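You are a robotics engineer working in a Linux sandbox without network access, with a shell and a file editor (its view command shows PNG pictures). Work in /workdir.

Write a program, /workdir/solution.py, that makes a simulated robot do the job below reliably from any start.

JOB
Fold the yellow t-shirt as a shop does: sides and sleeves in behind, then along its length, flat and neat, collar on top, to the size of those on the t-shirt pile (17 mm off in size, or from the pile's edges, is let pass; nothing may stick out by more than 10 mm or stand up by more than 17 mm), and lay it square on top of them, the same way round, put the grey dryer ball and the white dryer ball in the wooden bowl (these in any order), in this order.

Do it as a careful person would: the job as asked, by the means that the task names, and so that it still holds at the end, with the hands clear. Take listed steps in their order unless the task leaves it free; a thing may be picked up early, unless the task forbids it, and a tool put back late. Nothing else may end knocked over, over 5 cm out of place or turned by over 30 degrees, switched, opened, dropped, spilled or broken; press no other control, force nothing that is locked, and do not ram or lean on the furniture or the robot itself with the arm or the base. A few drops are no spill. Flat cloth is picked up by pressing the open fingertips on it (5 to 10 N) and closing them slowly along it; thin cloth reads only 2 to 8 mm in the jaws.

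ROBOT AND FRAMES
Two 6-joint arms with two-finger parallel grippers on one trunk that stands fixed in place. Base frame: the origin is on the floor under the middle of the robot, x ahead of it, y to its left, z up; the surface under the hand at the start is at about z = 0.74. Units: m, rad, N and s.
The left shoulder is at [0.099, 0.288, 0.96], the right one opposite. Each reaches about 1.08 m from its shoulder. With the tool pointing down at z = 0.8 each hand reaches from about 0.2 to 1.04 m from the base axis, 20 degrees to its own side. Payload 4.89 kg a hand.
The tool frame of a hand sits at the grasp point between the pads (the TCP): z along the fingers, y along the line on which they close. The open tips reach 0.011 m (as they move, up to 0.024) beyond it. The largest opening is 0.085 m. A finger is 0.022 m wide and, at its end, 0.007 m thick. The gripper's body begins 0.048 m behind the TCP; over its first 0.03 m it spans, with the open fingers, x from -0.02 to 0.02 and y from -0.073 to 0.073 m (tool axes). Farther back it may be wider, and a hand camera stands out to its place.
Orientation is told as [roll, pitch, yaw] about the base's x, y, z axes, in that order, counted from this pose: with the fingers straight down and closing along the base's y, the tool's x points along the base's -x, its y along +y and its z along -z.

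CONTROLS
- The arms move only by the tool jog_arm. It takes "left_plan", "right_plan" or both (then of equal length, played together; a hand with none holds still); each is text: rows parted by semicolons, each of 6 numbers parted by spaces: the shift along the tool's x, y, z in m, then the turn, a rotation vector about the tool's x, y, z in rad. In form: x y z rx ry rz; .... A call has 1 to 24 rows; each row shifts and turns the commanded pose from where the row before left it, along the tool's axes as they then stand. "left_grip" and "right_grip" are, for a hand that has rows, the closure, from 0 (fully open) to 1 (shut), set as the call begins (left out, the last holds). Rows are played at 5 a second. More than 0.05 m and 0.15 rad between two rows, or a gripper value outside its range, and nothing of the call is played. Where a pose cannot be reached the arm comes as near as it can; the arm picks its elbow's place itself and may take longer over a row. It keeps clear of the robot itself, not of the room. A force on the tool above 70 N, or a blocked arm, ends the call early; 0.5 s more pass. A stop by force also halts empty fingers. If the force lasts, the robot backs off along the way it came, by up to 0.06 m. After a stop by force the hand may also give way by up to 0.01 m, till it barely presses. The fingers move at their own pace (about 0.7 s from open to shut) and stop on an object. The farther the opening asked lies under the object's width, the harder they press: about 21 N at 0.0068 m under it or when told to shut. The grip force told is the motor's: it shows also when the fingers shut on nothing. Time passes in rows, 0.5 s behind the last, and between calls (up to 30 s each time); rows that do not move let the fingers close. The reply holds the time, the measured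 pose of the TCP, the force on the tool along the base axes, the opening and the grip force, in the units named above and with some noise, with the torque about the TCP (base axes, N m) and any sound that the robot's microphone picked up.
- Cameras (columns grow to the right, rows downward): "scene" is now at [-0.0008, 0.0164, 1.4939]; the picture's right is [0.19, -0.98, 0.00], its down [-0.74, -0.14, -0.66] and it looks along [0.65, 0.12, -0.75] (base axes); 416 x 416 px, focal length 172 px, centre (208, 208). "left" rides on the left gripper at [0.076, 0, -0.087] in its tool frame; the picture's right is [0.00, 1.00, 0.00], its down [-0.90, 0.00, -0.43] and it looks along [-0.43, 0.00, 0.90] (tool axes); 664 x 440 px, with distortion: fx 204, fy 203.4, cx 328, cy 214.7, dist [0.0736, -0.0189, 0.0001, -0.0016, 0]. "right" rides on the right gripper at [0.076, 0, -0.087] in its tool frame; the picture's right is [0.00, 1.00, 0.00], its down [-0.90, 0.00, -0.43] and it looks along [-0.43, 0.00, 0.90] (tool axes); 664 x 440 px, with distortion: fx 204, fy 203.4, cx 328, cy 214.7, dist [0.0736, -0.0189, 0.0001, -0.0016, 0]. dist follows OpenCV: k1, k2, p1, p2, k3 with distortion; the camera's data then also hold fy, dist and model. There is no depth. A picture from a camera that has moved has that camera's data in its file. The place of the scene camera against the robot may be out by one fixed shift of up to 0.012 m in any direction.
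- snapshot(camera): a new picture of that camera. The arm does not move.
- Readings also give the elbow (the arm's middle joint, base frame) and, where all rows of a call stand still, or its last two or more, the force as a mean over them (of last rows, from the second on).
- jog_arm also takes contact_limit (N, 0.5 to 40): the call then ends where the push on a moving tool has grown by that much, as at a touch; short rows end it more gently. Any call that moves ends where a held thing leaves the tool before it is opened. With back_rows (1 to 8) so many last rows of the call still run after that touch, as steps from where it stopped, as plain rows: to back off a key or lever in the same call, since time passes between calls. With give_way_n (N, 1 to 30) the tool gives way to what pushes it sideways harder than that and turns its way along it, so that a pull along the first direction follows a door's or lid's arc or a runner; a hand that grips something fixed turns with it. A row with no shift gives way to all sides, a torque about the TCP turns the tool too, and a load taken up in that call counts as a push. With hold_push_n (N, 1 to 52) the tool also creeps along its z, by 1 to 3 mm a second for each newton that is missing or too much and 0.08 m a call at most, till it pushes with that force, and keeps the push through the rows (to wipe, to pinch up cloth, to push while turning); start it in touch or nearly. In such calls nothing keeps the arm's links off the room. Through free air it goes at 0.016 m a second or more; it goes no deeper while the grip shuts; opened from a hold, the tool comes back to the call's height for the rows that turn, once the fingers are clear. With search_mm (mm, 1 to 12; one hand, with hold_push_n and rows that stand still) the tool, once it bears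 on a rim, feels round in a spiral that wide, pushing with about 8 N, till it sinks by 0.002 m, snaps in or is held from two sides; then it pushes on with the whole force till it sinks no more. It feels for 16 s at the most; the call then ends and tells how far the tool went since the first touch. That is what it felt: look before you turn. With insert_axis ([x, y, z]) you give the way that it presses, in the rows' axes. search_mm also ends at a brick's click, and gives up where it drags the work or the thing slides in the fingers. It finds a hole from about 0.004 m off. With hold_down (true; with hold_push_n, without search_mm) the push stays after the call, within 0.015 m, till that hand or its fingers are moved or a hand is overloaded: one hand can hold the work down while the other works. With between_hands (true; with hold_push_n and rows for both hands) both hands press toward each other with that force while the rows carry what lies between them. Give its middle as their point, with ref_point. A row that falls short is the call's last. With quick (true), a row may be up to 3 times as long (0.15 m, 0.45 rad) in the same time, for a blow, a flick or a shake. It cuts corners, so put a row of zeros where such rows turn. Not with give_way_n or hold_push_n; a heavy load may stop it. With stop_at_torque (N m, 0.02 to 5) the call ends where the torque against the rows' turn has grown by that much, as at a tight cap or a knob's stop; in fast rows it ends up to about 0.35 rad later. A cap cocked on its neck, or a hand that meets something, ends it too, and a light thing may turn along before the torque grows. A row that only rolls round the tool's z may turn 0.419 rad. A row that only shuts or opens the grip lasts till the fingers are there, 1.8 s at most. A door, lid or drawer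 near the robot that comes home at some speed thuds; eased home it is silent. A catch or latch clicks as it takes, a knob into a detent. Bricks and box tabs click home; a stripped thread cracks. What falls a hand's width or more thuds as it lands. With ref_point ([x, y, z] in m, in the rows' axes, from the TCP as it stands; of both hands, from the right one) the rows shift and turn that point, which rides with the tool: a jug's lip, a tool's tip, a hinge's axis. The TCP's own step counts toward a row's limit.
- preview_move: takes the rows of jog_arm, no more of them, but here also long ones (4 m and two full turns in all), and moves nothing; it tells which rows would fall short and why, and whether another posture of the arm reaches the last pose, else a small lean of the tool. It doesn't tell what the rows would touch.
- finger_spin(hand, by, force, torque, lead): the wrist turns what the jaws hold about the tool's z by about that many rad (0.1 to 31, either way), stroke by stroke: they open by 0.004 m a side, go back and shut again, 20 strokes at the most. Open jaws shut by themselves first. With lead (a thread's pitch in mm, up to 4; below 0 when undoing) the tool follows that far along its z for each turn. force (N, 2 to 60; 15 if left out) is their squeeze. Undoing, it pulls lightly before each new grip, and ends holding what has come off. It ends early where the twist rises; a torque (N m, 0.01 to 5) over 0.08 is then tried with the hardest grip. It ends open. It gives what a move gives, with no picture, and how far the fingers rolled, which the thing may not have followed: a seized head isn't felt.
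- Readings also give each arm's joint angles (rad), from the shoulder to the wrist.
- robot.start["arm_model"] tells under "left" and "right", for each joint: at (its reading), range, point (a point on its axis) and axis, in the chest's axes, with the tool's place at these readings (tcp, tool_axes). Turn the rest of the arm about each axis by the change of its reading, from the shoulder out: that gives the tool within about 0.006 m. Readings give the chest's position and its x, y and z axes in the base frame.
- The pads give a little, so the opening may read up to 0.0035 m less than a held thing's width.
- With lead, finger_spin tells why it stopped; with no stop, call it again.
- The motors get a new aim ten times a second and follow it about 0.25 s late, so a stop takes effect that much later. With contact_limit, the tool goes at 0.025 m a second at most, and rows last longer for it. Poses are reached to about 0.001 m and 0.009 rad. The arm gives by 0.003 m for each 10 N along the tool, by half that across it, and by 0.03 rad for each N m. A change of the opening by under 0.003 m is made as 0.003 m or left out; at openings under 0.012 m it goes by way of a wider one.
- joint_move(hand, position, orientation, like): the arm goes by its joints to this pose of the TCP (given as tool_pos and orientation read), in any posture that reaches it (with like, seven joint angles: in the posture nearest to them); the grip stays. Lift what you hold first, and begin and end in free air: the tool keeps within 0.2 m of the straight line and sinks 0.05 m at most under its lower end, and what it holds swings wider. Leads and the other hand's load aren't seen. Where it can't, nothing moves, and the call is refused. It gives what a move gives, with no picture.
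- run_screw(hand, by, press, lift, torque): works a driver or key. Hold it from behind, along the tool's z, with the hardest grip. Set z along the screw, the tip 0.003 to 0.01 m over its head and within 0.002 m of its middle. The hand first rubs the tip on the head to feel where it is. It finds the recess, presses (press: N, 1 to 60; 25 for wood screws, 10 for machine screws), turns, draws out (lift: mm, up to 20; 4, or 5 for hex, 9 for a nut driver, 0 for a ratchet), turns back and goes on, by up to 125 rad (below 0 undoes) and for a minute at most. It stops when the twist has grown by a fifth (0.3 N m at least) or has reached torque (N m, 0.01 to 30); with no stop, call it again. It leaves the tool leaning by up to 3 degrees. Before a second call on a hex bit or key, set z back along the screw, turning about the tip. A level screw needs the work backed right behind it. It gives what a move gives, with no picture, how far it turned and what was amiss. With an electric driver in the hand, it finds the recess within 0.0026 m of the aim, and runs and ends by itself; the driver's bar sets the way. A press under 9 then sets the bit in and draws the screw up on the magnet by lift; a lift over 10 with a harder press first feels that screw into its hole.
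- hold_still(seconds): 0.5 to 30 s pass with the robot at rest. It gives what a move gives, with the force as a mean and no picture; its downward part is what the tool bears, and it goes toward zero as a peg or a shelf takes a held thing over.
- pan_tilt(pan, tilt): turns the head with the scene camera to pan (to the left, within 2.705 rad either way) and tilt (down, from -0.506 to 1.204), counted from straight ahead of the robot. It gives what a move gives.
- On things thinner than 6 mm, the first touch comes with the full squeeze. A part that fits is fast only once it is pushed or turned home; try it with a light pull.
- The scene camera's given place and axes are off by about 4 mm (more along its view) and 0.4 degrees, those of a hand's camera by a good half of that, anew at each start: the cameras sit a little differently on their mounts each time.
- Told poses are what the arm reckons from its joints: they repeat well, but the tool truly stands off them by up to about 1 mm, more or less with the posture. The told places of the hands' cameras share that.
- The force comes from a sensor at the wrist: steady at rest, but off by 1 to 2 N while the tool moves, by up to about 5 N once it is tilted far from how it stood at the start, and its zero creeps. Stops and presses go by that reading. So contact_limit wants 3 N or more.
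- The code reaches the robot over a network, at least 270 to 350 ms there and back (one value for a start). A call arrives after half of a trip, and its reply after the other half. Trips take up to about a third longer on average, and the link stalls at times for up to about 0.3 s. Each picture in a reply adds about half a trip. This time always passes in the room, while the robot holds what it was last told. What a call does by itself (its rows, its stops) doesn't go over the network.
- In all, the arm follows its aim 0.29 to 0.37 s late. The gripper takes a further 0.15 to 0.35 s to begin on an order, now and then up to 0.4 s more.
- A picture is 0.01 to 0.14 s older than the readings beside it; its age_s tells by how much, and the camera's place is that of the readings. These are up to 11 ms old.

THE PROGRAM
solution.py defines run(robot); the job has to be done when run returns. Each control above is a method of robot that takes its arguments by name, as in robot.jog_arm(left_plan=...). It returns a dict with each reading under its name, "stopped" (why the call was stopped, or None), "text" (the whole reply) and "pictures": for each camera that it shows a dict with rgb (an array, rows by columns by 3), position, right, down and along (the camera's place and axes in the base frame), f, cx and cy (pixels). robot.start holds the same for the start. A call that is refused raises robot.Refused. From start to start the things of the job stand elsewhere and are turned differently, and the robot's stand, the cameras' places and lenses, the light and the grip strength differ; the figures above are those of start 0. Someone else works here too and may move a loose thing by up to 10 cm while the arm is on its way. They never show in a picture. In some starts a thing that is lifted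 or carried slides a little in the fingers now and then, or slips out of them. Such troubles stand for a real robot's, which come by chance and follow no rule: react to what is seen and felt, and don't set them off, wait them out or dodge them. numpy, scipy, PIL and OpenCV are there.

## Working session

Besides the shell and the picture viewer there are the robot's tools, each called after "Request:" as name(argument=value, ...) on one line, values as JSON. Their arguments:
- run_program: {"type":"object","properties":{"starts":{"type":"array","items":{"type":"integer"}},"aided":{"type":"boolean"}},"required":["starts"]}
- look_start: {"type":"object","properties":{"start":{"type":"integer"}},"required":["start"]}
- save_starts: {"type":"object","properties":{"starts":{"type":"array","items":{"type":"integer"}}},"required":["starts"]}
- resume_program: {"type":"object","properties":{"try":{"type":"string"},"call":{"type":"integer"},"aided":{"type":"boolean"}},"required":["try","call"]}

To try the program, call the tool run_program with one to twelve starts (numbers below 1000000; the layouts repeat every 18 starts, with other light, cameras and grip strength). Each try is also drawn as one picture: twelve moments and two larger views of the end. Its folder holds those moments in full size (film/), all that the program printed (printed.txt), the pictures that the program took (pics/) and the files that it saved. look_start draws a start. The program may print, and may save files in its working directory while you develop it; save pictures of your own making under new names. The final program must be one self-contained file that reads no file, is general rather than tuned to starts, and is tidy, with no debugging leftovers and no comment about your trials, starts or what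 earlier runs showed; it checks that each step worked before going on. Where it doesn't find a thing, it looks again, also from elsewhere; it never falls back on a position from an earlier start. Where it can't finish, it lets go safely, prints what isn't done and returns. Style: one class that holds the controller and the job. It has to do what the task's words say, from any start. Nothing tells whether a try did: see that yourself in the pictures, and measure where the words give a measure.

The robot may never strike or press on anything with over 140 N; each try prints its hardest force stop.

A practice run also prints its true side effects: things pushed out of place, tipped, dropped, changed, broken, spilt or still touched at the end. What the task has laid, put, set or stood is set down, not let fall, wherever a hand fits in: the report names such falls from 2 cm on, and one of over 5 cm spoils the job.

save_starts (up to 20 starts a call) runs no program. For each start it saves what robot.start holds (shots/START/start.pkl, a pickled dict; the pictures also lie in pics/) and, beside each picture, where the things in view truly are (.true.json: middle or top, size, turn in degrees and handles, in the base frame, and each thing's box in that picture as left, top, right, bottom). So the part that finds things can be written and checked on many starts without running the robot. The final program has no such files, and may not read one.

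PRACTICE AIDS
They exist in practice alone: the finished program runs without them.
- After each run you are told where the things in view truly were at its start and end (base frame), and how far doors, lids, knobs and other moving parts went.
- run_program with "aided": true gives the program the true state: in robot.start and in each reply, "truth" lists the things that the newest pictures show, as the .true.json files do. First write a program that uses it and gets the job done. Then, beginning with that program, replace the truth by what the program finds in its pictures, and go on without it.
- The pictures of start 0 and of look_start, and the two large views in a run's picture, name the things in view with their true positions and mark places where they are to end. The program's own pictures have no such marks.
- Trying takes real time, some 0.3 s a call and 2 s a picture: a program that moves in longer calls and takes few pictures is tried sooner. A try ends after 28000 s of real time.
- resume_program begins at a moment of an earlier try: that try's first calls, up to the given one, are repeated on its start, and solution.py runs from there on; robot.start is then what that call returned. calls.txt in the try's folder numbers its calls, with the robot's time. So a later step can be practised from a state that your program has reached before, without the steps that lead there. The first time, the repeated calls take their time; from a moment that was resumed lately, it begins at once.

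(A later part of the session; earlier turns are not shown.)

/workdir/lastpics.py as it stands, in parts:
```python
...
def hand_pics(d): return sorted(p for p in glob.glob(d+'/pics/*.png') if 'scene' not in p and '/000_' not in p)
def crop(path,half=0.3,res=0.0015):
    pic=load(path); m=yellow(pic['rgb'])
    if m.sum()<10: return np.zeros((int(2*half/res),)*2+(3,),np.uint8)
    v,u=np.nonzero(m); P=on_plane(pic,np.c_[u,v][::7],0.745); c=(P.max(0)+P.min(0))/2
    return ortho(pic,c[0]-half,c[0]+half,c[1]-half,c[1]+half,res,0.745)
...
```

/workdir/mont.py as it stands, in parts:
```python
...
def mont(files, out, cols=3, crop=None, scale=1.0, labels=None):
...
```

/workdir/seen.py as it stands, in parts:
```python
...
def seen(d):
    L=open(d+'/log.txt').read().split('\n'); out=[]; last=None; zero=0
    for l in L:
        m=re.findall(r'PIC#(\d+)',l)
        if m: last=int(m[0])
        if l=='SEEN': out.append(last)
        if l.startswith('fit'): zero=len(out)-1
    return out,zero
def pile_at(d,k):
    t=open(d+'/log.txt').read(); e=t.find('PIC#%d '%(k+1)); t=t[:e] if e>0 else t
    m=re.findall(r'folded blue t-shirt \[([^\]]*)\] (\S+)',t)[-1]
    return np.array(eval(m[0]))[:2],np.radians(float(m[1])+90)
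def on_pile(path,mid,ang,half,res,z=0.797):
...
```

View /workdir/runs/025_start7/film.png

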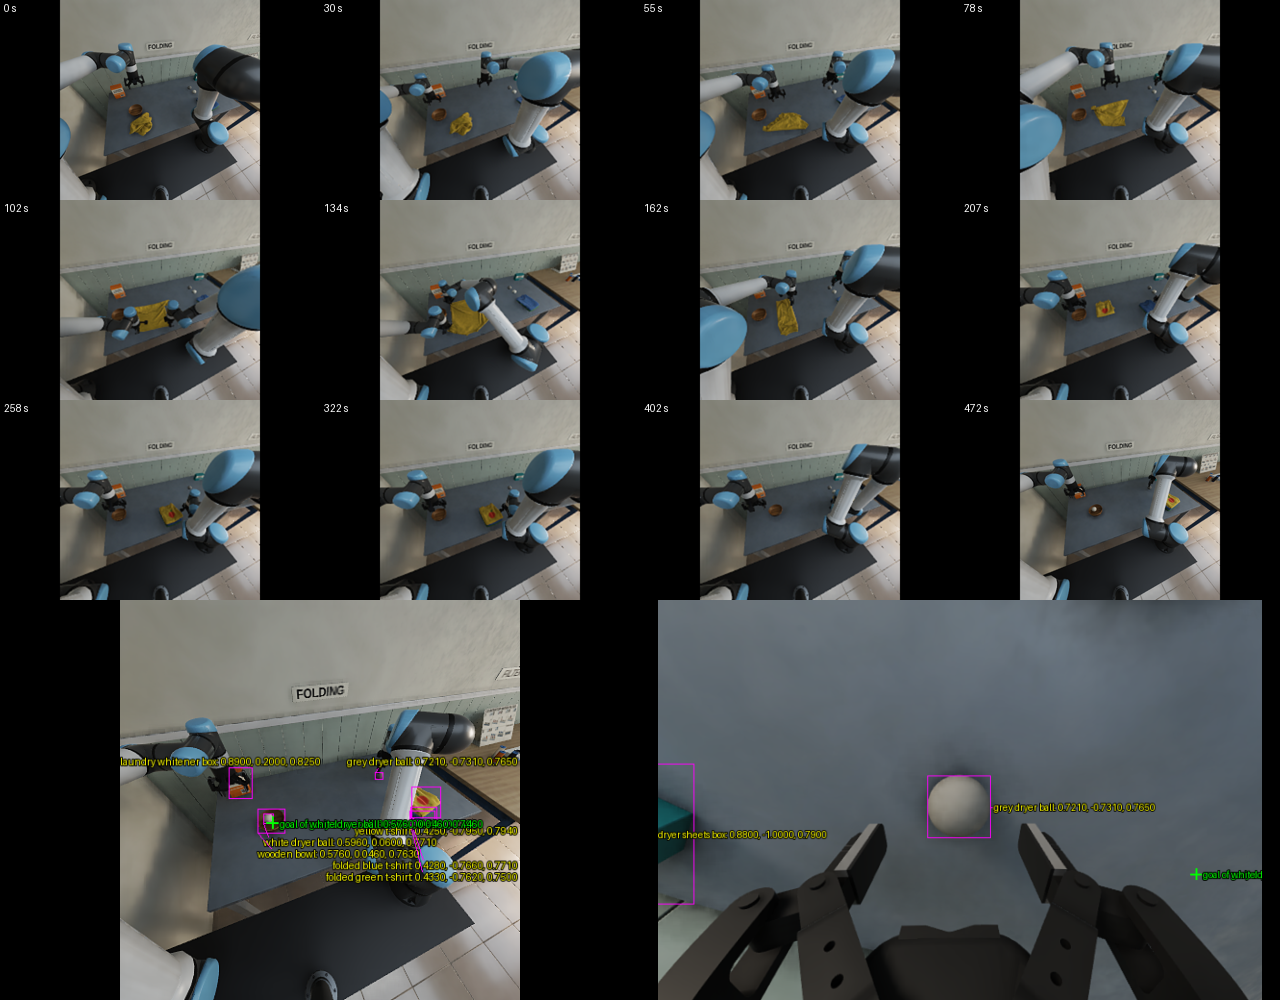

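```bash
cd /workdir; for s in 17 35 9 1 3 4 2 10; do echo "== $s"; grep -E "^\{|^box|^print|^beyond|CHECK|HEM|NUDGE|HEIGHT|^end at|short by|TIME|Trace|FORCED|^fit|^drag|^ends|^sleeves|^hem" runs/025_start$s/log.txt | cut -c1-330 | grep -v "^box\|ok$\|^end at" | sed -e 's/beyond far,left . near,right/B/' -e 's/hem \([01]\...\) neck/h\1 n/' -e 's/^\(drag\|ends\|sleeves\|hem\) \(.....\).*/   ->\1 \2/' | tr '\n' '~' | sed 's/~   ->/ ->/g' | tr '~' '\n'; done
```

```text
== 17
{'over2': 0.008, 'bulge2': 0.7, 'inward': False, 'drag': 0.04, 'low': -0.004, 'off': 0.003, 'pat': 0.031, 'redo': True}
fit 0.34 h0.00 n 0.00 sleeves [0.97 0.  ] area 0.038 print 0 along 33 ->drag 0.384
fit 0.41 h0.00 n 0.94 sleeves [0.09 0.54] area 0.053 print 0 along -4 ->ends 0.992
fit 0.63 h0.00 n 0.20 sleeves [0.38 1.  ] area 0.090 print 0 along 143 ->sleeves 0.936
fit 0.82 h1.00 n 0.00 sleeves [0.79 0.29] area 0.097 print 0 along -7 ->hem 1.096
fit 1.46 h1.00 n 1.00 sleeves [0.95 1.  ] area 0.146 print 0 along 180
[1432] t 108.6 n13 o0.030  |l [0.901, 0.271, 0.863, -0.003, -0.396, 0.048] F0.8 w0.0301 |r [0.676, 0.25, 0.869, 0.341, -0.473, -0.048] F-0.2 w0.0304 left hand out of reach, approached as far as the arm can: row 8 (row 8: the arm would meet the other arm; short by 0.053 m and 0.052 rad)
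[1441] t 114.8 n13 o0.038  |l [0.913, 0.254, 0.86, -0.008, -0.487, 0.197] F0.8 w0.0376 |r [0.689, 0.228, 0.888, 0.566, -0.421, -0.058] F-0.6 w0.0384 left hand out of reach, approached as far as the arm can: row 8 (row 8: the arm would meet the other arm; short by 0.038 m and 0.017 rad) right hand out of reach, approached as far 
[1451] t 121.4 n13 o0.046  |l [0.896, 0.264, 0.865, -0.007, -0.44, 0.126] F0.9 w0.0461 |r [0.683, 0.242, 0.866, 0.342, -0.451, -0.06] F0.0 w0.0461 left hand out of reach, approached as far as the arm can: row 8 (row 8: the arm would meet the other arm; short by 0.061 m and 0.07 rad)
fit 1.46 h1.00 n 1.00 sleeves [0.96 1.  ] area 0.146 print 0 along 180
HEM left aside 0.0289 turn -0.076 along 0.0115
print to end 0.1526 aside 0.0093
B [[-0.0186, 0.0044], [0.0108, 0.0148]] size [-0.0079  0.0192]
NUDGE off 0.0185 half 0.1002 [-1.  0.] 0.0
B [[-0.0141, 0.0102], [-0.0016, 0.0116]] size [-0.0157  0.0217]
NUDGE off 0.0122 half 0.0952 [-1.  0.] 0.0
B [[-0.0096, 0.0094], [-0.0072, 0.0117]] size [-0.0168  0.0211]
NUDGE off 0.0088 half 0.0949 [-0. -1.] -0.06
HEIGHT 0.063
B [[-0.0123, 0.0024], [-0.007, 0.0096]] size [-0.0193  0.012 ]
NUDGE off 0.0092 half 0.0923 [-0. -1.] -0.06
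B [[-0.0123, 0.0029], [-0.0071, 0.0072]] size [-0.0193  0.0101]
NUDGE off 0.0081 half 0.0911 [-0. -1.] -0.06
B [[-0.0123, 0.0027], [-0.0071, 0.0074]] size [-0.0194  0.0101]
NUDGE off 0.0088 half 0.0906 [-0. -1.] -0.06
HEIGHT 0.058
== 35
{'over2': 0.008, 'bulge2': 0.6, 'inward': False, 'drag': 0.04, 'low': -0.004, 'off': 0.003, 'pat': 0.031, 'redo': True}
fit 0.34 h0.00 n 0.00 sleeves [0.98 0.  ] area 0.036 print 0 along 32 ->drag 0.397
fit 0.39 h0.00 n 0.94 sleeves [0.16 0.71] area 0.062 print 1 along -9 ->ends 0.974
fit 0.65 h0.00 n 0.31 sleeves [0.51 1.  ] area 0.087 print 0 along 140 ->sleeves 0.973
fit 0.88 h1.00 n 0.00 sleeves [0.78 0.32] area 0.100 print 0 along -6 ->hem 1.688
fit 1.48 h1.00 n 1.00 sleeves [1. 1.] area 0.148 print 0 along 180
[1207] t 98.7 n13 o0.030  |l [0.891, 0.285, 0.868, -0.004, -0.382, 0.045] F0.4 w0.0303 |r [0.676, 0.229, 0.907, 0.695, -0.438, -0.044] F-0.1 w0.0303 left hand out of reach, approached as far as the arm can: row 7 (row 7: the arm would meet the other arm; short by 0.009 m and 0.0 rad)
[1219] t 104.9 n13 o0.038  |l [0.902, 0.273, 0.863, -0.001, -0.396, 0.049] F0.7 w0.0381 |r [0.676, 0.25, 0.87, 0.344, -0.473, -0.055] F-0.4 w0.0381 left hand out of reach, approached as far as the arm can: row 8 (row 8: the arm would meet the other arm; short by 0.054 m and 0.052 rad)
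CHECK 0.0161 / 0.0150 the sides are not folded in neatly
HEM right aside 0.0104 turn 0.016 along 0.0113
print to end 0.1492 aside 0.0034
B [[-0.0046, -0.0017], [0.0025, -0.0134]] size [-0.0021 -0.0152]
NUDGE off 0.0062 half 0.0841 [0. 1.] -0.06
B [[-0.0045, -0.0033], [0.0021, -0.0124]] size [-0.0023 -0.0157]
NUDGE off 0.0051 half 0.0836 [0. 1.] -0.06
B [[-0.0057, -0.0045], [0.0019, -0.0119]] size [-0.0038 -0.0164]
NUDGE off 0.0040 half 0.0835 [0. 1.] -0.06
HEIGHT 0.033
B [[-0.0048, -0.0083], [0.0009, -0.0066]] size [-0.0039 -0.0149]
NUDGE off 0.0029 half 0.0825 [-0. -1.] 0.05
HEIGHT 0.034
CHECK 0.0149 / 0.0130 the shirt is not true to the pile
print to end 0.1438 aside 0.0037
FORCED REDO
fit 0.35 h0.00 n 0.00 sleeves [0. 0.] area 0.034 print 1 along -3 ->drag 0.996
fit 0.34 h0.00 n 0.38 sleeves [0.77 0.  ] area 0.040 print 0 along -91 ->drag 0.475
fit 0.36 h0.00 n 0.00 sleeves [0.18 0.  ] area 0.056 print 0 along -106 ->ends 0.975
fit 0.62 h0.36 n 0.00 sleeves [0.37 0.  ] area 0.087 print 0 along -59 ->drag 0.388
fit 0.31 h0.00 n 0.00 sleeves [0.   0.19] area 0.054 print 0 along -72 ->ends 0.973
fit 0.52 h0.49 n 0.00 sleeves [0.   0.25] area 0.062 print 0 along 52 ->drag 0.393
fit 0.31 h0.00 n 0.00 sleeves [0.22 0.  ] area 0.040 print 0 along -94 ->ends 0.944
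fit 0.34 h0.00 n 0.00 sleeves [0.   0.18] area 0.038 print 0 along -71 ->ends 0.976
fit 0.29 h0.00 n 0.00 sleeves [0.43 0.  ] area 0.055 print 0 along -54 ->drag 0.394
TIME UP
== 9
{'over2': 0.008, 'bulge2': 0.7, 'inward': True, 'drag': 0.04, 'low': 0.001, 'off': 0.003, 'pat': 0.031, 'redo': True}
fit 0.33 h0.00 n 0.00 sleeves [0.97 0.  ] area 0.038 print 0 along 34 ->drag 0.151
fit 0.27 h0.53 n 0.00 sleeves [0.26 0.  ] area 0.067 print 0 along 123 ->ends 0.049
fit 0.75 h0.00 n 0.43 sleeves [0.56 1.  ] area 0.096 print 0 along 146 ->sleeves 0.037
fit 0.90 h1.00 n 0.00 sleeves [0.77 0.53] area 0.102 print 0 along -5 ->hem -2.32
fit 1.39 h1.00 n 1.00 sleeves [0.75 1.  ] area 0.145 print 0 along -180
print to end 0.1489 aside 0.0055
B [[-0.0054, -0.0032], [-0.0038, -0.0082]] size [-0.0092 -0.0113]
NUDGE off 0.0025 half 0.0863 [0.1 1. ] -0.06
HEIGHT 0.035
B [[-0.0049, -0.0074], [-0.001, -0.0032]] size [-0.0059 -0.0106]
NUDGE off 0.0031 half 0.1074 [-1.   0.1] 0.0
B [[-0.0051, -0.0025], [-0.0024, -0.0068]] size [-0.0075 -0.0093]
NUDGE off 0.0026 half 0.0867 [0.1 1. ] 0.05
HEIGHT 0.036
print to end 0.1361 aside 0.0030
FORCED REDO
fit 0.35 h0.00 n 0.00 sleeves [0. 0.] area 0.034 print 1 along -96 ->drag 0.027
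fit 0.40 h0.00 n 1.00 sleeves [0.8 0. ] area 0.045 print 0 along 14 ->drag 0.029
fit 0.38 h0.00 n 0.74 sleeves [0.   0.89] area 0.045 print 0 along 1 ->ends 0.045
fit 0.39 h0.00 n 0.00 sleeves [0.71 0.  ] area 0.050 print 0 along -79 ->drag 0.030
fit 0.40 h0.00 n 0.00 sleeves [0.   0.29] area 0.055 print 0 along 96 ->ends 0.045
fit 0.68 h0.00 n 1.00 sleeves [0.09 1.  ] area 0.094 print 0 along 131 ->sleeves 0.035
fit 0.93 h1.00 n 0.00 sleeves [0.77 0.55] area 0.116 print 1 along 4 ->hem -2.32
fit 1.37 h1.00 n 1.00 sleeves [0.56 1.  ] area 0.143 print 0 along 179
print to end 0.1556 aside -0.0034
TIME UP
== 1
{'over2': 0.008, 'bulge2': 0.6, 'inward': True, 'drag': 0.04, 'low': 0.001, 'off': 0.003, 'pat': 0.031, 'redo': True}
fit 0.34 h0.00 n 0.00 sleeves [0.99 0.  ] area 0.037 print 0 along 18 ->drag 0.012
fit 0.34 h0.00 n 0.00 sleeves [0.2 0. ] area 0.057 print 0 along -100 ->ends 0.028
fit 0.56 h0.00 n 0.00 sleeves [0.31 0.96] area 0.078 print 0 along 137 ->sleeves 0.013
fit 0.88 h1.00 n 0.00 sleeves [0.56 0.37] area 0.097 print 0 along -8 ->hem -3.57
fit 1.37 h1.00 n 1.00 sleeves [0.76 1.  ] area 0.146 print 0 along 180
print to end 0.1623 aside -0.0041
B [[0.0003, 0.0198], [-0.0009, -0.0132]] size [-0.0006  0.0067]
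NUDGE off 0.0186 half 0.0932 [-0.1  1. ] -0.06
B [[0.0004, 0.0186], [-0.0005, -0.0134]] size [-0.0001  0.0052]
NUDGE off 0.0179 half 0.0927 [-0.1  1. ] -0.06
B [[0.0006, 0.0193], [-0.0005, -0.0132]] size [0.0001 0.0061]
NUDGE off 0.0184 half 0.0929 [-0.1  1. ] -0.06
HEIGHT 0.044
B [[0.0049, 0.0132], [-0.0025, -0.0112]] size [0.0024 0.002 ]
NUDGE off 0.0138 half 0.0914 [-0.1  1. ] -0.06
B [[-0.0003, 0.0161], [0.0019, -0.0137]] size [0.0017 0.0023]
NUDGE off 0.0166 half 0.0914 [-0.1  1. ] -0.06
B [[-0.0003, 0.0154], [0.0019, -0.0136]] size [0.0017 0.0019]
NUDGE off 0.0163 half 0.0911 [-0.1  1. ] -0.06
HEIGHT 0.042
CHECK 0.0155 / 0.0130 the shirt is not true to the pile
print to end 0.1434 aside -0.0051
CHECK 0.0420 / 0.0410 the folded shirt is not flat
FORCED REDO
fit 0.36 h0.00 n 0.00 sleeves [0. 0.] area 0.035 print 1 along -92 ->drag 0.002
fit 0.27 h0.00 n 0.00 sleeves [0.   0.87] area 0.039 print 0 along 117 ->drag 0.004
fit 0.47 h0.00 n 0.17 sleeves [0.  0.3] area 0.058 print 1 along -79 ->ends 0.026
fit 0.60 h0.26 n 0.00 sleeves [0.42 0.  ] area 0.086 print 0 along -65 ->drag 0.008
fit 0.38 h0.00 n 0.00 sleeves [0.  0.2] area 0.058 print 0 along 92 ->ends 0.028
fit 0.40 h0.00 n 0.00 sleeves [0.  0.2] area 0.058 print 0 along 92 ->ends 0.025
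fit 0.38 h0.02 n 0.00 sleeves [0.   0.19] area 0.058 print 0 along 92 ->ends 0.026
TIME UP
== 3
{'over2': 0.008, 'bulge2': 0.7, 'inward': True, 'drag': 0.04, 'low': -0.004, 'off': 0.003, 'pat': 0.031, 'redo': True}
fit 0.32 h0.00 n 0.00 sleeves [0.97 0.  ] area 0.037 print 0 along 39 ->drag 0.009
fit 0.37 h0.00 n 0.66 sleeves [0.85 0.48] area 0.058 print 0 along -22 ->ends 0.027
fit 0.62 h0.00 n 0.79 sleeves [0.71 1.  ] area 0.096 print 0 along 137 ->sleeves 0.013
fit 0.76 h1.00 n 0.00 sleeves [0.59 0.23] area 0.098 print 0 along -15 ->hem -3.56
fit 1.34 h1.00 n 1.00 sleeves [0.86 1.  ] area 0.144 print 0 along -180
print to end 0.1405 aside -0.0116
B [[0.0106, 0.0076], [-0.0111, -0.0024]] size [-0.0005  0.0052]
NUDGE off 0.0050 half 0.0946 [-0.  1.] -0.06
B [[0.0097, 0.0086], [-0.0103, -0.0027]] size [-0.0007  0.0058]
NUDGE off 0.0056 half 0.0949 [-0.  1.] -0.06
B [[0.0105, 0.0077], [-0.0112, -0.0026]] size [-0.0007  0.0051]
NUDGE off 0.0052 half 0.0945 [-0.  1.] -0.06
HEIGHT 0.033
B [[0.0045, 0.0048], [-0.0027, -0.0011]] size [0.0018 0.0037]
NUDGE off 0.0030 half 0.0938 [-0.  1.] -0.06
HEIGHT 0.028
print to end 0.1478 aside -0.0093
FORCED REDO
fit 0.37 h0.00 n 0.00 sleeves [0. 0.] area 0.038 print 1 along 89 ->drag 0.000
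fit 0.33 h0.00 n 0.50 sleeves [0.  0.7] area 0.047 print 0 along 161 ->ends 0.024
fit 0.53 h0.00 n 0.66 sleeves [0.   0.99] area 0.068 print 0 along 111 ->drag 0.011
fit 0.33 h0.00 n 0.00 sleeves [0.   0.44] area 0.055 print 0 along -94 ->ends 0.032
fit 0.57 h0.00 n 0.53 sleeves [1. 0.] area 0.069 print 1 along -122 ->drag 0.006
fit 0.41 h0.00 n 0.68 sleeves [0.11 0.81] area 0.051 print 0 along -171 ->ends 0.025
fit 0.37 h0.91 n 0.00 sleeves [0.   0.08] area 0.082 print 0 along 160 ->drag 0.010
fit 0.37 h0.77 n 0.00 sleeves [0. 0.] area 0.052 print 0 along -7 ->ends 0.027
fit 0.38 h0.68 n 0.00 sleeves [0. 0.] area 0.047 print 0 along -31 ->drag 0.008
fit 0.35 h0.00 n 0.00 sleeves [0.  0.2] area 0.051 print 1 along -64 ->ends 0.028
TIME UP
== 4
{'over2': 0.008, 'bulge2': 0.6, 'inward': True, 'drag': 0.04, 'low': -0.004, 'off': 0.003, 'pat': 0.031, 'redo': True}
fit 0.34 h0.00 n 0.00 sleeves [0.97 0.  ] area 0.037 print 0 along 30 ->drag 0.062
fit 0.39 h0.00 n 0.82 sleeves [0.15 0.58] area 0.060 print 1 along -0 ->ends 0.028
fit 0.70 h0.00 n 0.82 sleeves [0.51 1.  ] area 0.095 print 0 along 140 ->sleeves 0.014
fit 0.91 h0.98 n 0.00 sleeves [0.8  0.43] area 0.105 print 0 along -8 ->hem -3.00
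fit 1.43 h1.00 n 1.00 sleeves [0.95 0.99] area 0.149 print 0 along 180
print to end 0.1562 aside 0.0041
B [[0.0001, 0.003], [0.0024, 0.0054]] size [0.0025 0.0084]
NUDGE off 0.0019 half 0.1120 [-1.   0.1] 0.0
HEIGHT 0.028
print to end 0.1562 aside 0.0037
FORCED REDO
fit 0.38 h0.00 n 0.00 sleeves [0. 0.] area 0.039 print 1 along -0 ->drag 0.046
fit 0.38 h0.53 n 0.00 sleeves [0. 0.] area 0.042 print 0 along 50 ->drag 0.049
fit 0.33 h0.00 n 0.00 sleeves [0.   0.57] area 0.058 print 1 along 53 ->ends 0.029
fit 0.80 h0.81 n 0.00 sleeves [1. 0.] area 0.089 print 0 along -65 ->hem -3.01
fit 1.31 h1.00 n 1.00 sleeves [0.42 1.  ] area 0.145 print 0 along 180
print to end 0.1588 aside -0.0073
B [[0.0109, 0.0085], [-0.0154, -0.0038]] size [-0.0045  0.0047]
NUDGE off 0.0074 half 0.0931 [0.1 1. ] -0.06
B [[0.0115, 0.0079], [-0.0149, -0.004]] size [-0.0034  0.0039]
NUDGE off 0.0071 half 0.0928 [0.1 1. ] -0.06
B [[0.0111, 0.0091], [-0.0157, -0.0035]] size [-0.0046  0.0056]
NUDGE off 0.0073 half 0.0937 [0.1 1. ] -0.06
HEIGHT 0.036
B [[0.0082, 0.011], [-0.0108, -0.0066]] size [-0.0027  0.0044]
NUDGE off 0.0096 half 0.0934 [0.1 1. ] -0.06
B [[0.0103, 0.0082], [-0.0136, -0.0035]] size [-0.0034  0.0047]
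NUDGE off 0.0073 half 0.0930 [0.1 1. ] -0.06
B [[0.0113, 0.0079], [-0.0133, -0.0035]] size [-0.002   0.0044]
NUDGE off 0.0069 half 0.0930 [0.1 1. ] -0.06
HEIGHT 0.035
CHECK 0.0135 / 0.0130 the shirt is not true to the pile
print to end 0.1470 aside -0.0064
== 2
{'over2': 0.008, 'bulge2': 0.7, 'inward': False, 'drag': 0.04, 'low': 0.001, 'off': 0.003, 'pat': 0.031, 'redo': True}
fit 0.32 h0.00 n 0.00 sleeves [0.97 0.  ] area 0.037 print 0 along 48 ->drag 0.132
fit 0.35 h0.00 n 0.62 sleeves [0.46 0.42] area 0.058 print 0 along -9 ->ends 0.030
fit 0.74 h0.00 n 0.68 sleeves [0.57 0.99] area 0.100 print 0 along 148 ->sleeves 0.016
fit 0.87 h1.00 n 0.00 sleeves [0.8  0.38] area 0.104 print 0 along -6 ->hem -2.32
fit 1.42 h0.98 n 1.00 sleeves [1. 1.] area 0.147 print 0 along -180
print to end 0.1548 aside 0.0034
B [[0.0007, 0.0713], [0.0443, -0.0025]] size [0.045  0.0689]
NUDGE off 0.0376 half 0.1255 [-0.1  1. ] -0.06
B [[0.0007, 0.0723], [0.0432, -0.0028]] size [0.0439 0.0695]
NUDGE off 0.0381 half 0.1262 [-0.1  1. ] -0.06
B [[0.0005, 0.0721], [0.0434, -0.0029]] size [0.0438 0.0692]
NUDGE off 0.0380 half 0.1261 [-0.1  1. ] -0.06
HEIGHT 0.042
B [[0.0068, 0.0687], [0.0376, 0.0003]] size [0.0444 0.0689]
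NUDGE off 0.0357 half 0.1250 [-0.1  1. ] -0.06
B [[0.0007, 0.0724], [0.0434, -0.0033]] size [0.0441 0.0691]
NUDGE off 0.0385 half 0.1259 [-0.1  1. ] -0.06
B [[0.0002, 0.0713], [0.0432, -0.0025]] size [0.0434 0.0688]
NUDGE off 0.0375 half 0.1259 [-0.1  1. ] -0.06
HEIGHT 0.042
CHECK 0.0720 / 0.0130 the shirt is not true to the pile
fit 0.34 h0.25 n 0.00 sleeves [0. 0.] area 0.046 print 1 along -111 ->drag 0.136
fit 0.41 h0.94 n 0.00 sleeves [0. 0.] area 0.046 print 0 along -10 ->drag 0.129
fit 0.36 h0.00 n 0.06 sleeves [0.2 0. ] area 0.053 print 0 along -102 ->ends 0.025
fit 0.62 h0.00 n 0.88 sleeves [0.98 0.49] area 0.095 print 1 along -149 ->sleeves 0.018
fit 0.98 h1.00 n 0.00 sleeves [0.78 0.64] area 0.108 print 0 along -2 ->hem -2.32
fit 1.32 h1.00 n 1.00 sleeves [1.   0.27] area 0.143 print 1 along -179 ->hem 29.95
TIME UP
== 10
{'over2': 0.008, 'bulge2': 0.6, 'inward': False, 'drag': 0.04, 'low': 0.001, 'off': 0.003, 'pat': 0.031, 'redo': True}
fit 0.33 h0.00 n 0.00 sleeves [0.97 0.  ] area 0.038 print 0 along 37 ->drag 0.062
fit 0.43 h0.00 n 0.00 sleeves [0.48 0.  ] area 0.048 print 0 along 119 ->ends 0.025
fit 0.75 h0.00 n 0.76 sleeves [0.71 1.  ] area 0.104 print 0 along 144 ->sleeves 0.016
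fit 0.90 h1.00 n 0.00 sleeves [0.76 0.46] area 0.104 print 0 along -4 ->hem -3.00
fit 1.35 h1.00 n 1.00 sleeves [0.93 0.76] area 0.144 print 0 along -180
print to end 0.1307 aside 0.0122
B [[0.0053, -0.0044], [-0.0038, 0.0021]] size [ 0.0015 -0.0024]
NUDGE off 0.0051 half 0.0889 [-0. -1.] 0.05
B [[0.0062, -0.0044], [-0.004, 0.0031]] size [ 0.0022 -0.0014]
NUDGE off 0.0056 half 0.0895 [-0. -1.] 0.05
B [[0.0051, -0.0045], [-0.0039, 0.0026]] size [ 0.0012 -0.0019]
NUDGE off 0.0053 half 0.0892 [-0. -1.] 0.05
HEIGHT 0.025
print to end 0.1479 aside 0.0118
FORCED REDO
fit 0.37 h0.00 n 0.00 sleeves [0. 0.] area 0.038 print 1 along -92 ->drag 0.029
fit 0.34 h0.00 n 0.00 sleeves [0.  0.2] area 0.047 print 0 along 88 ->ends 0.028
fit 0.98 h1.00 n 0.86 sleeves [0. 1.] area 0.110 print 1 along 77 ->hem -3.01
fit 1.41 h1.00 n 1.00 sleeves [1.   0.97] area 0.145 print 0 along 179
print to end 0.1487 aside 0.0099
B [[0.002, 0.0181], [-0.0071, 0.0014]] size [-0.0051  0.0195]
NUDGE off 0.0088 half 0.1013 [0. 1.] -0.06
B [[0.0021, 0.0172], [-0.0072, 0.0015]] size [-0.0051  0.0188]
NUDGE off 0.0084 half 0.1008 [0. 1.] -0.06
B [[0.0024, 0.0172], [-0.0072, 0.0015]] size [-0.0047  0.0187]
NUDGE off 0.0084 half 0.1008 [0. 1.] -0.06
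HEIGHT 0.027
CHECK 0.0202 / 0.0130 the shirt is not true to the pile
print to end 0.1451 aside 0.0104
```

```bash
cd /workdir; export OMP_NUM_THREADS=1 OPENBLAS_NUM_THREADS=1; cat > seen2.py <<'E'
from seen import *
# seen2.py RUN starts stages res cols half [go]: as seen.py, counted from the flat shirt of a given go
def seen_go(d,go):
    L=open(d+'/log.txt').read().split('\n'); out=[]; last=None; zeros=[]; fit=None
    for l in L:
        m=re.findall(r'PIC#(\d+)',l)
        if m: last=int(m[0])
        if l=='SEEN': out.append(last)
        if l.startswith('fit'): fit=len(out)-1
        if l.startswith('first moved'): zeros.append(fit)
    return out,zeros[go]
def marks(d,go):
    "picture numbers: flat, first side, strip, packet, on pile..."
    L=open(d+'/log.txt').read().split('\n'); goes=[]; last=None; fit=None; seenk=None; prev=''
    for l in L:
        m=re.findall(r'PIC#(\d+)',l)
        if m: last=int(m[0])
        if l=='SEEN': seenk=last
        if l.startswith('fit'): fit=seenk
        if l.startswith('first moved'): goes.append([fit,seenk])
        if goes and l.startswith('box') and len(goes[-1])<4 and seenk not in goes[-1] and seenk==last: goes[-1].append(seenk)
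        if l.startswith('beyond'): goes[-1].append(seenk)
    return goes[go] if go<len(goes) else []
if __name__=='__main__':
    run=sys.argv[1]; ims=[];L=[]; res=float(sys.argv[4]); half=float(sys.argv[6])
    for s in eval(sys.argv[2]):
        s,go=s if isinstance(s,tuple) else (s,0)
        d=f'runs/{run}_start{s}'; P=marks(d,go); H=hand_pics(d)
        for st in eval(sys.argv[3]):
            if st>=len(P) or not P: ims.append(np.zeros((10,10,3),np.uint8)); L.append(''); continue
            k=P[st]
            ims.append(on_pile(H[k],*pile_at(d,k),half,res) if st>=4 or st<0 else crop(H[k],half,res)); L.append('%d/%d stage %d'%(s,go,st))
    mont(ims,'v/a.png',cols=int(sys.argv[5]),labels=L)
E
python3 seen2.py 025 '[5,7,13,25,17,35,9,1]' '[3,4,-1]' 0.0011 6 0.15
```

```text
(no output)
```

View /workdir/v/a.png

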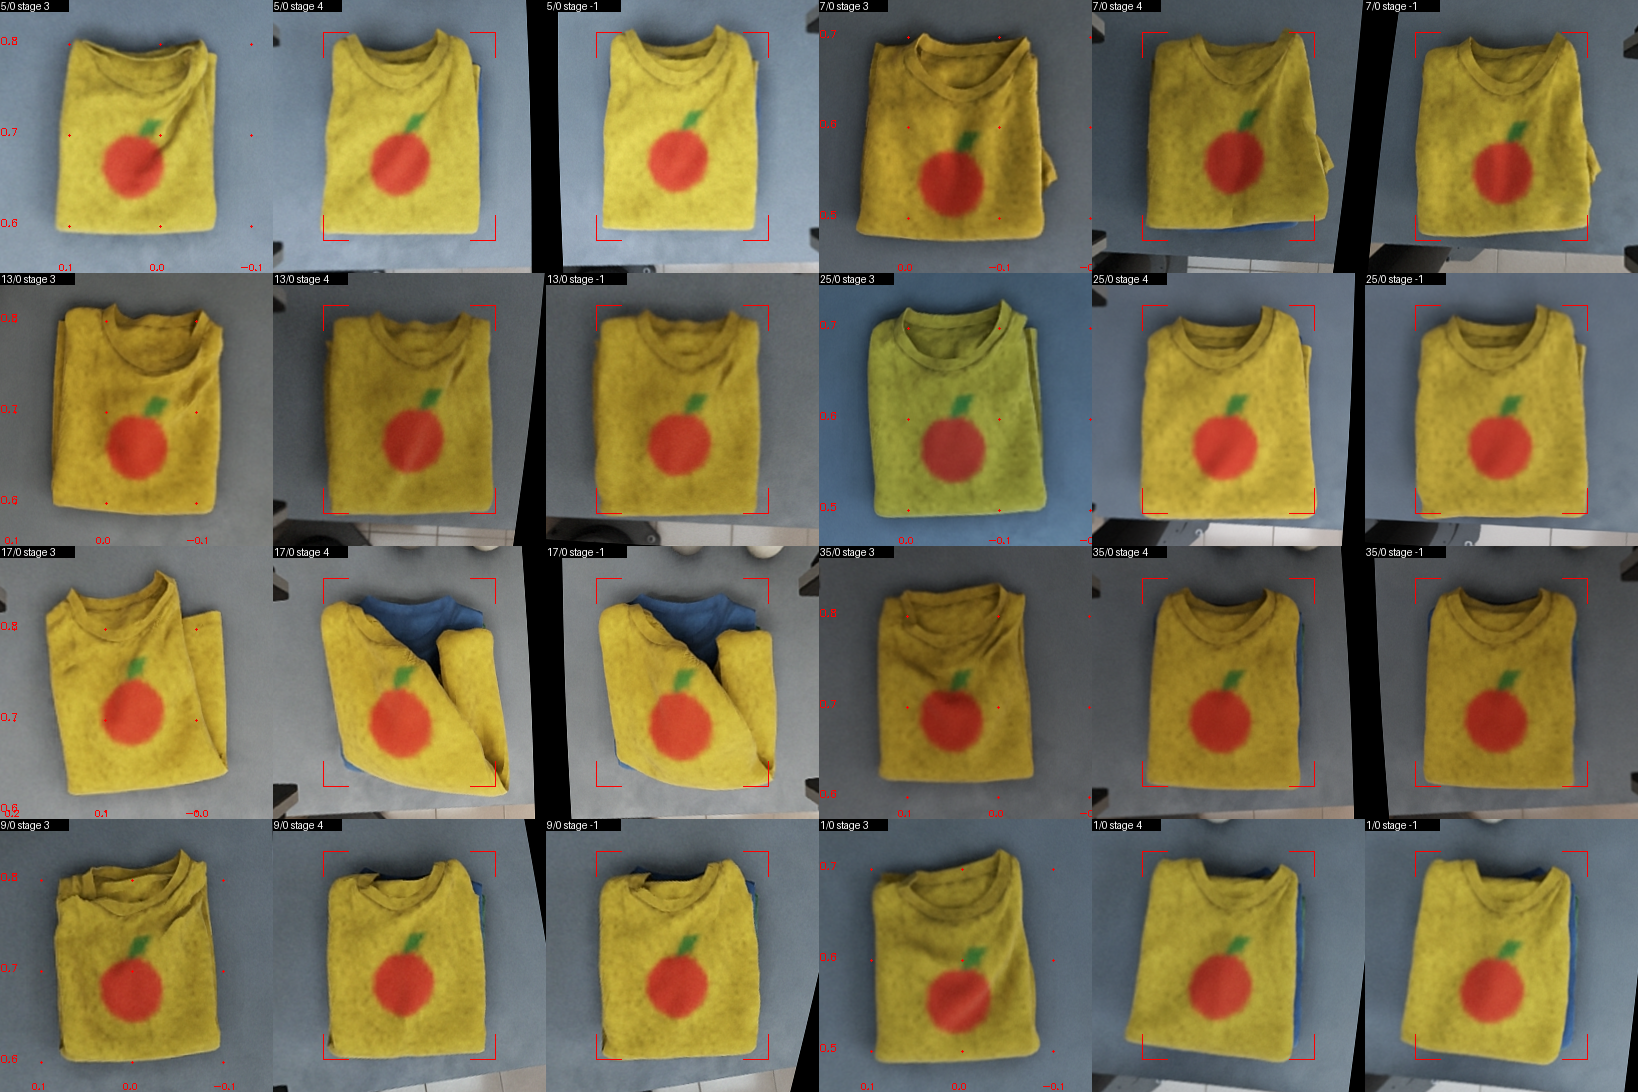

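```bash
cd /workdir; export OMP_NUM_THREADS=1 OPENBLAS_NUM_THREADS=1; python3 seen2.py 025 '[3,4,2,10,(4,1),(10,1)]' '[3,4,-1]' 0.0011 6 0.15; cp v/a.png v/b.png; python3 seen2.py 025 '[5,7,17,35,2,1]' '[0,1,2]' 0.002 6 0.27
```

```text
(no output)
```

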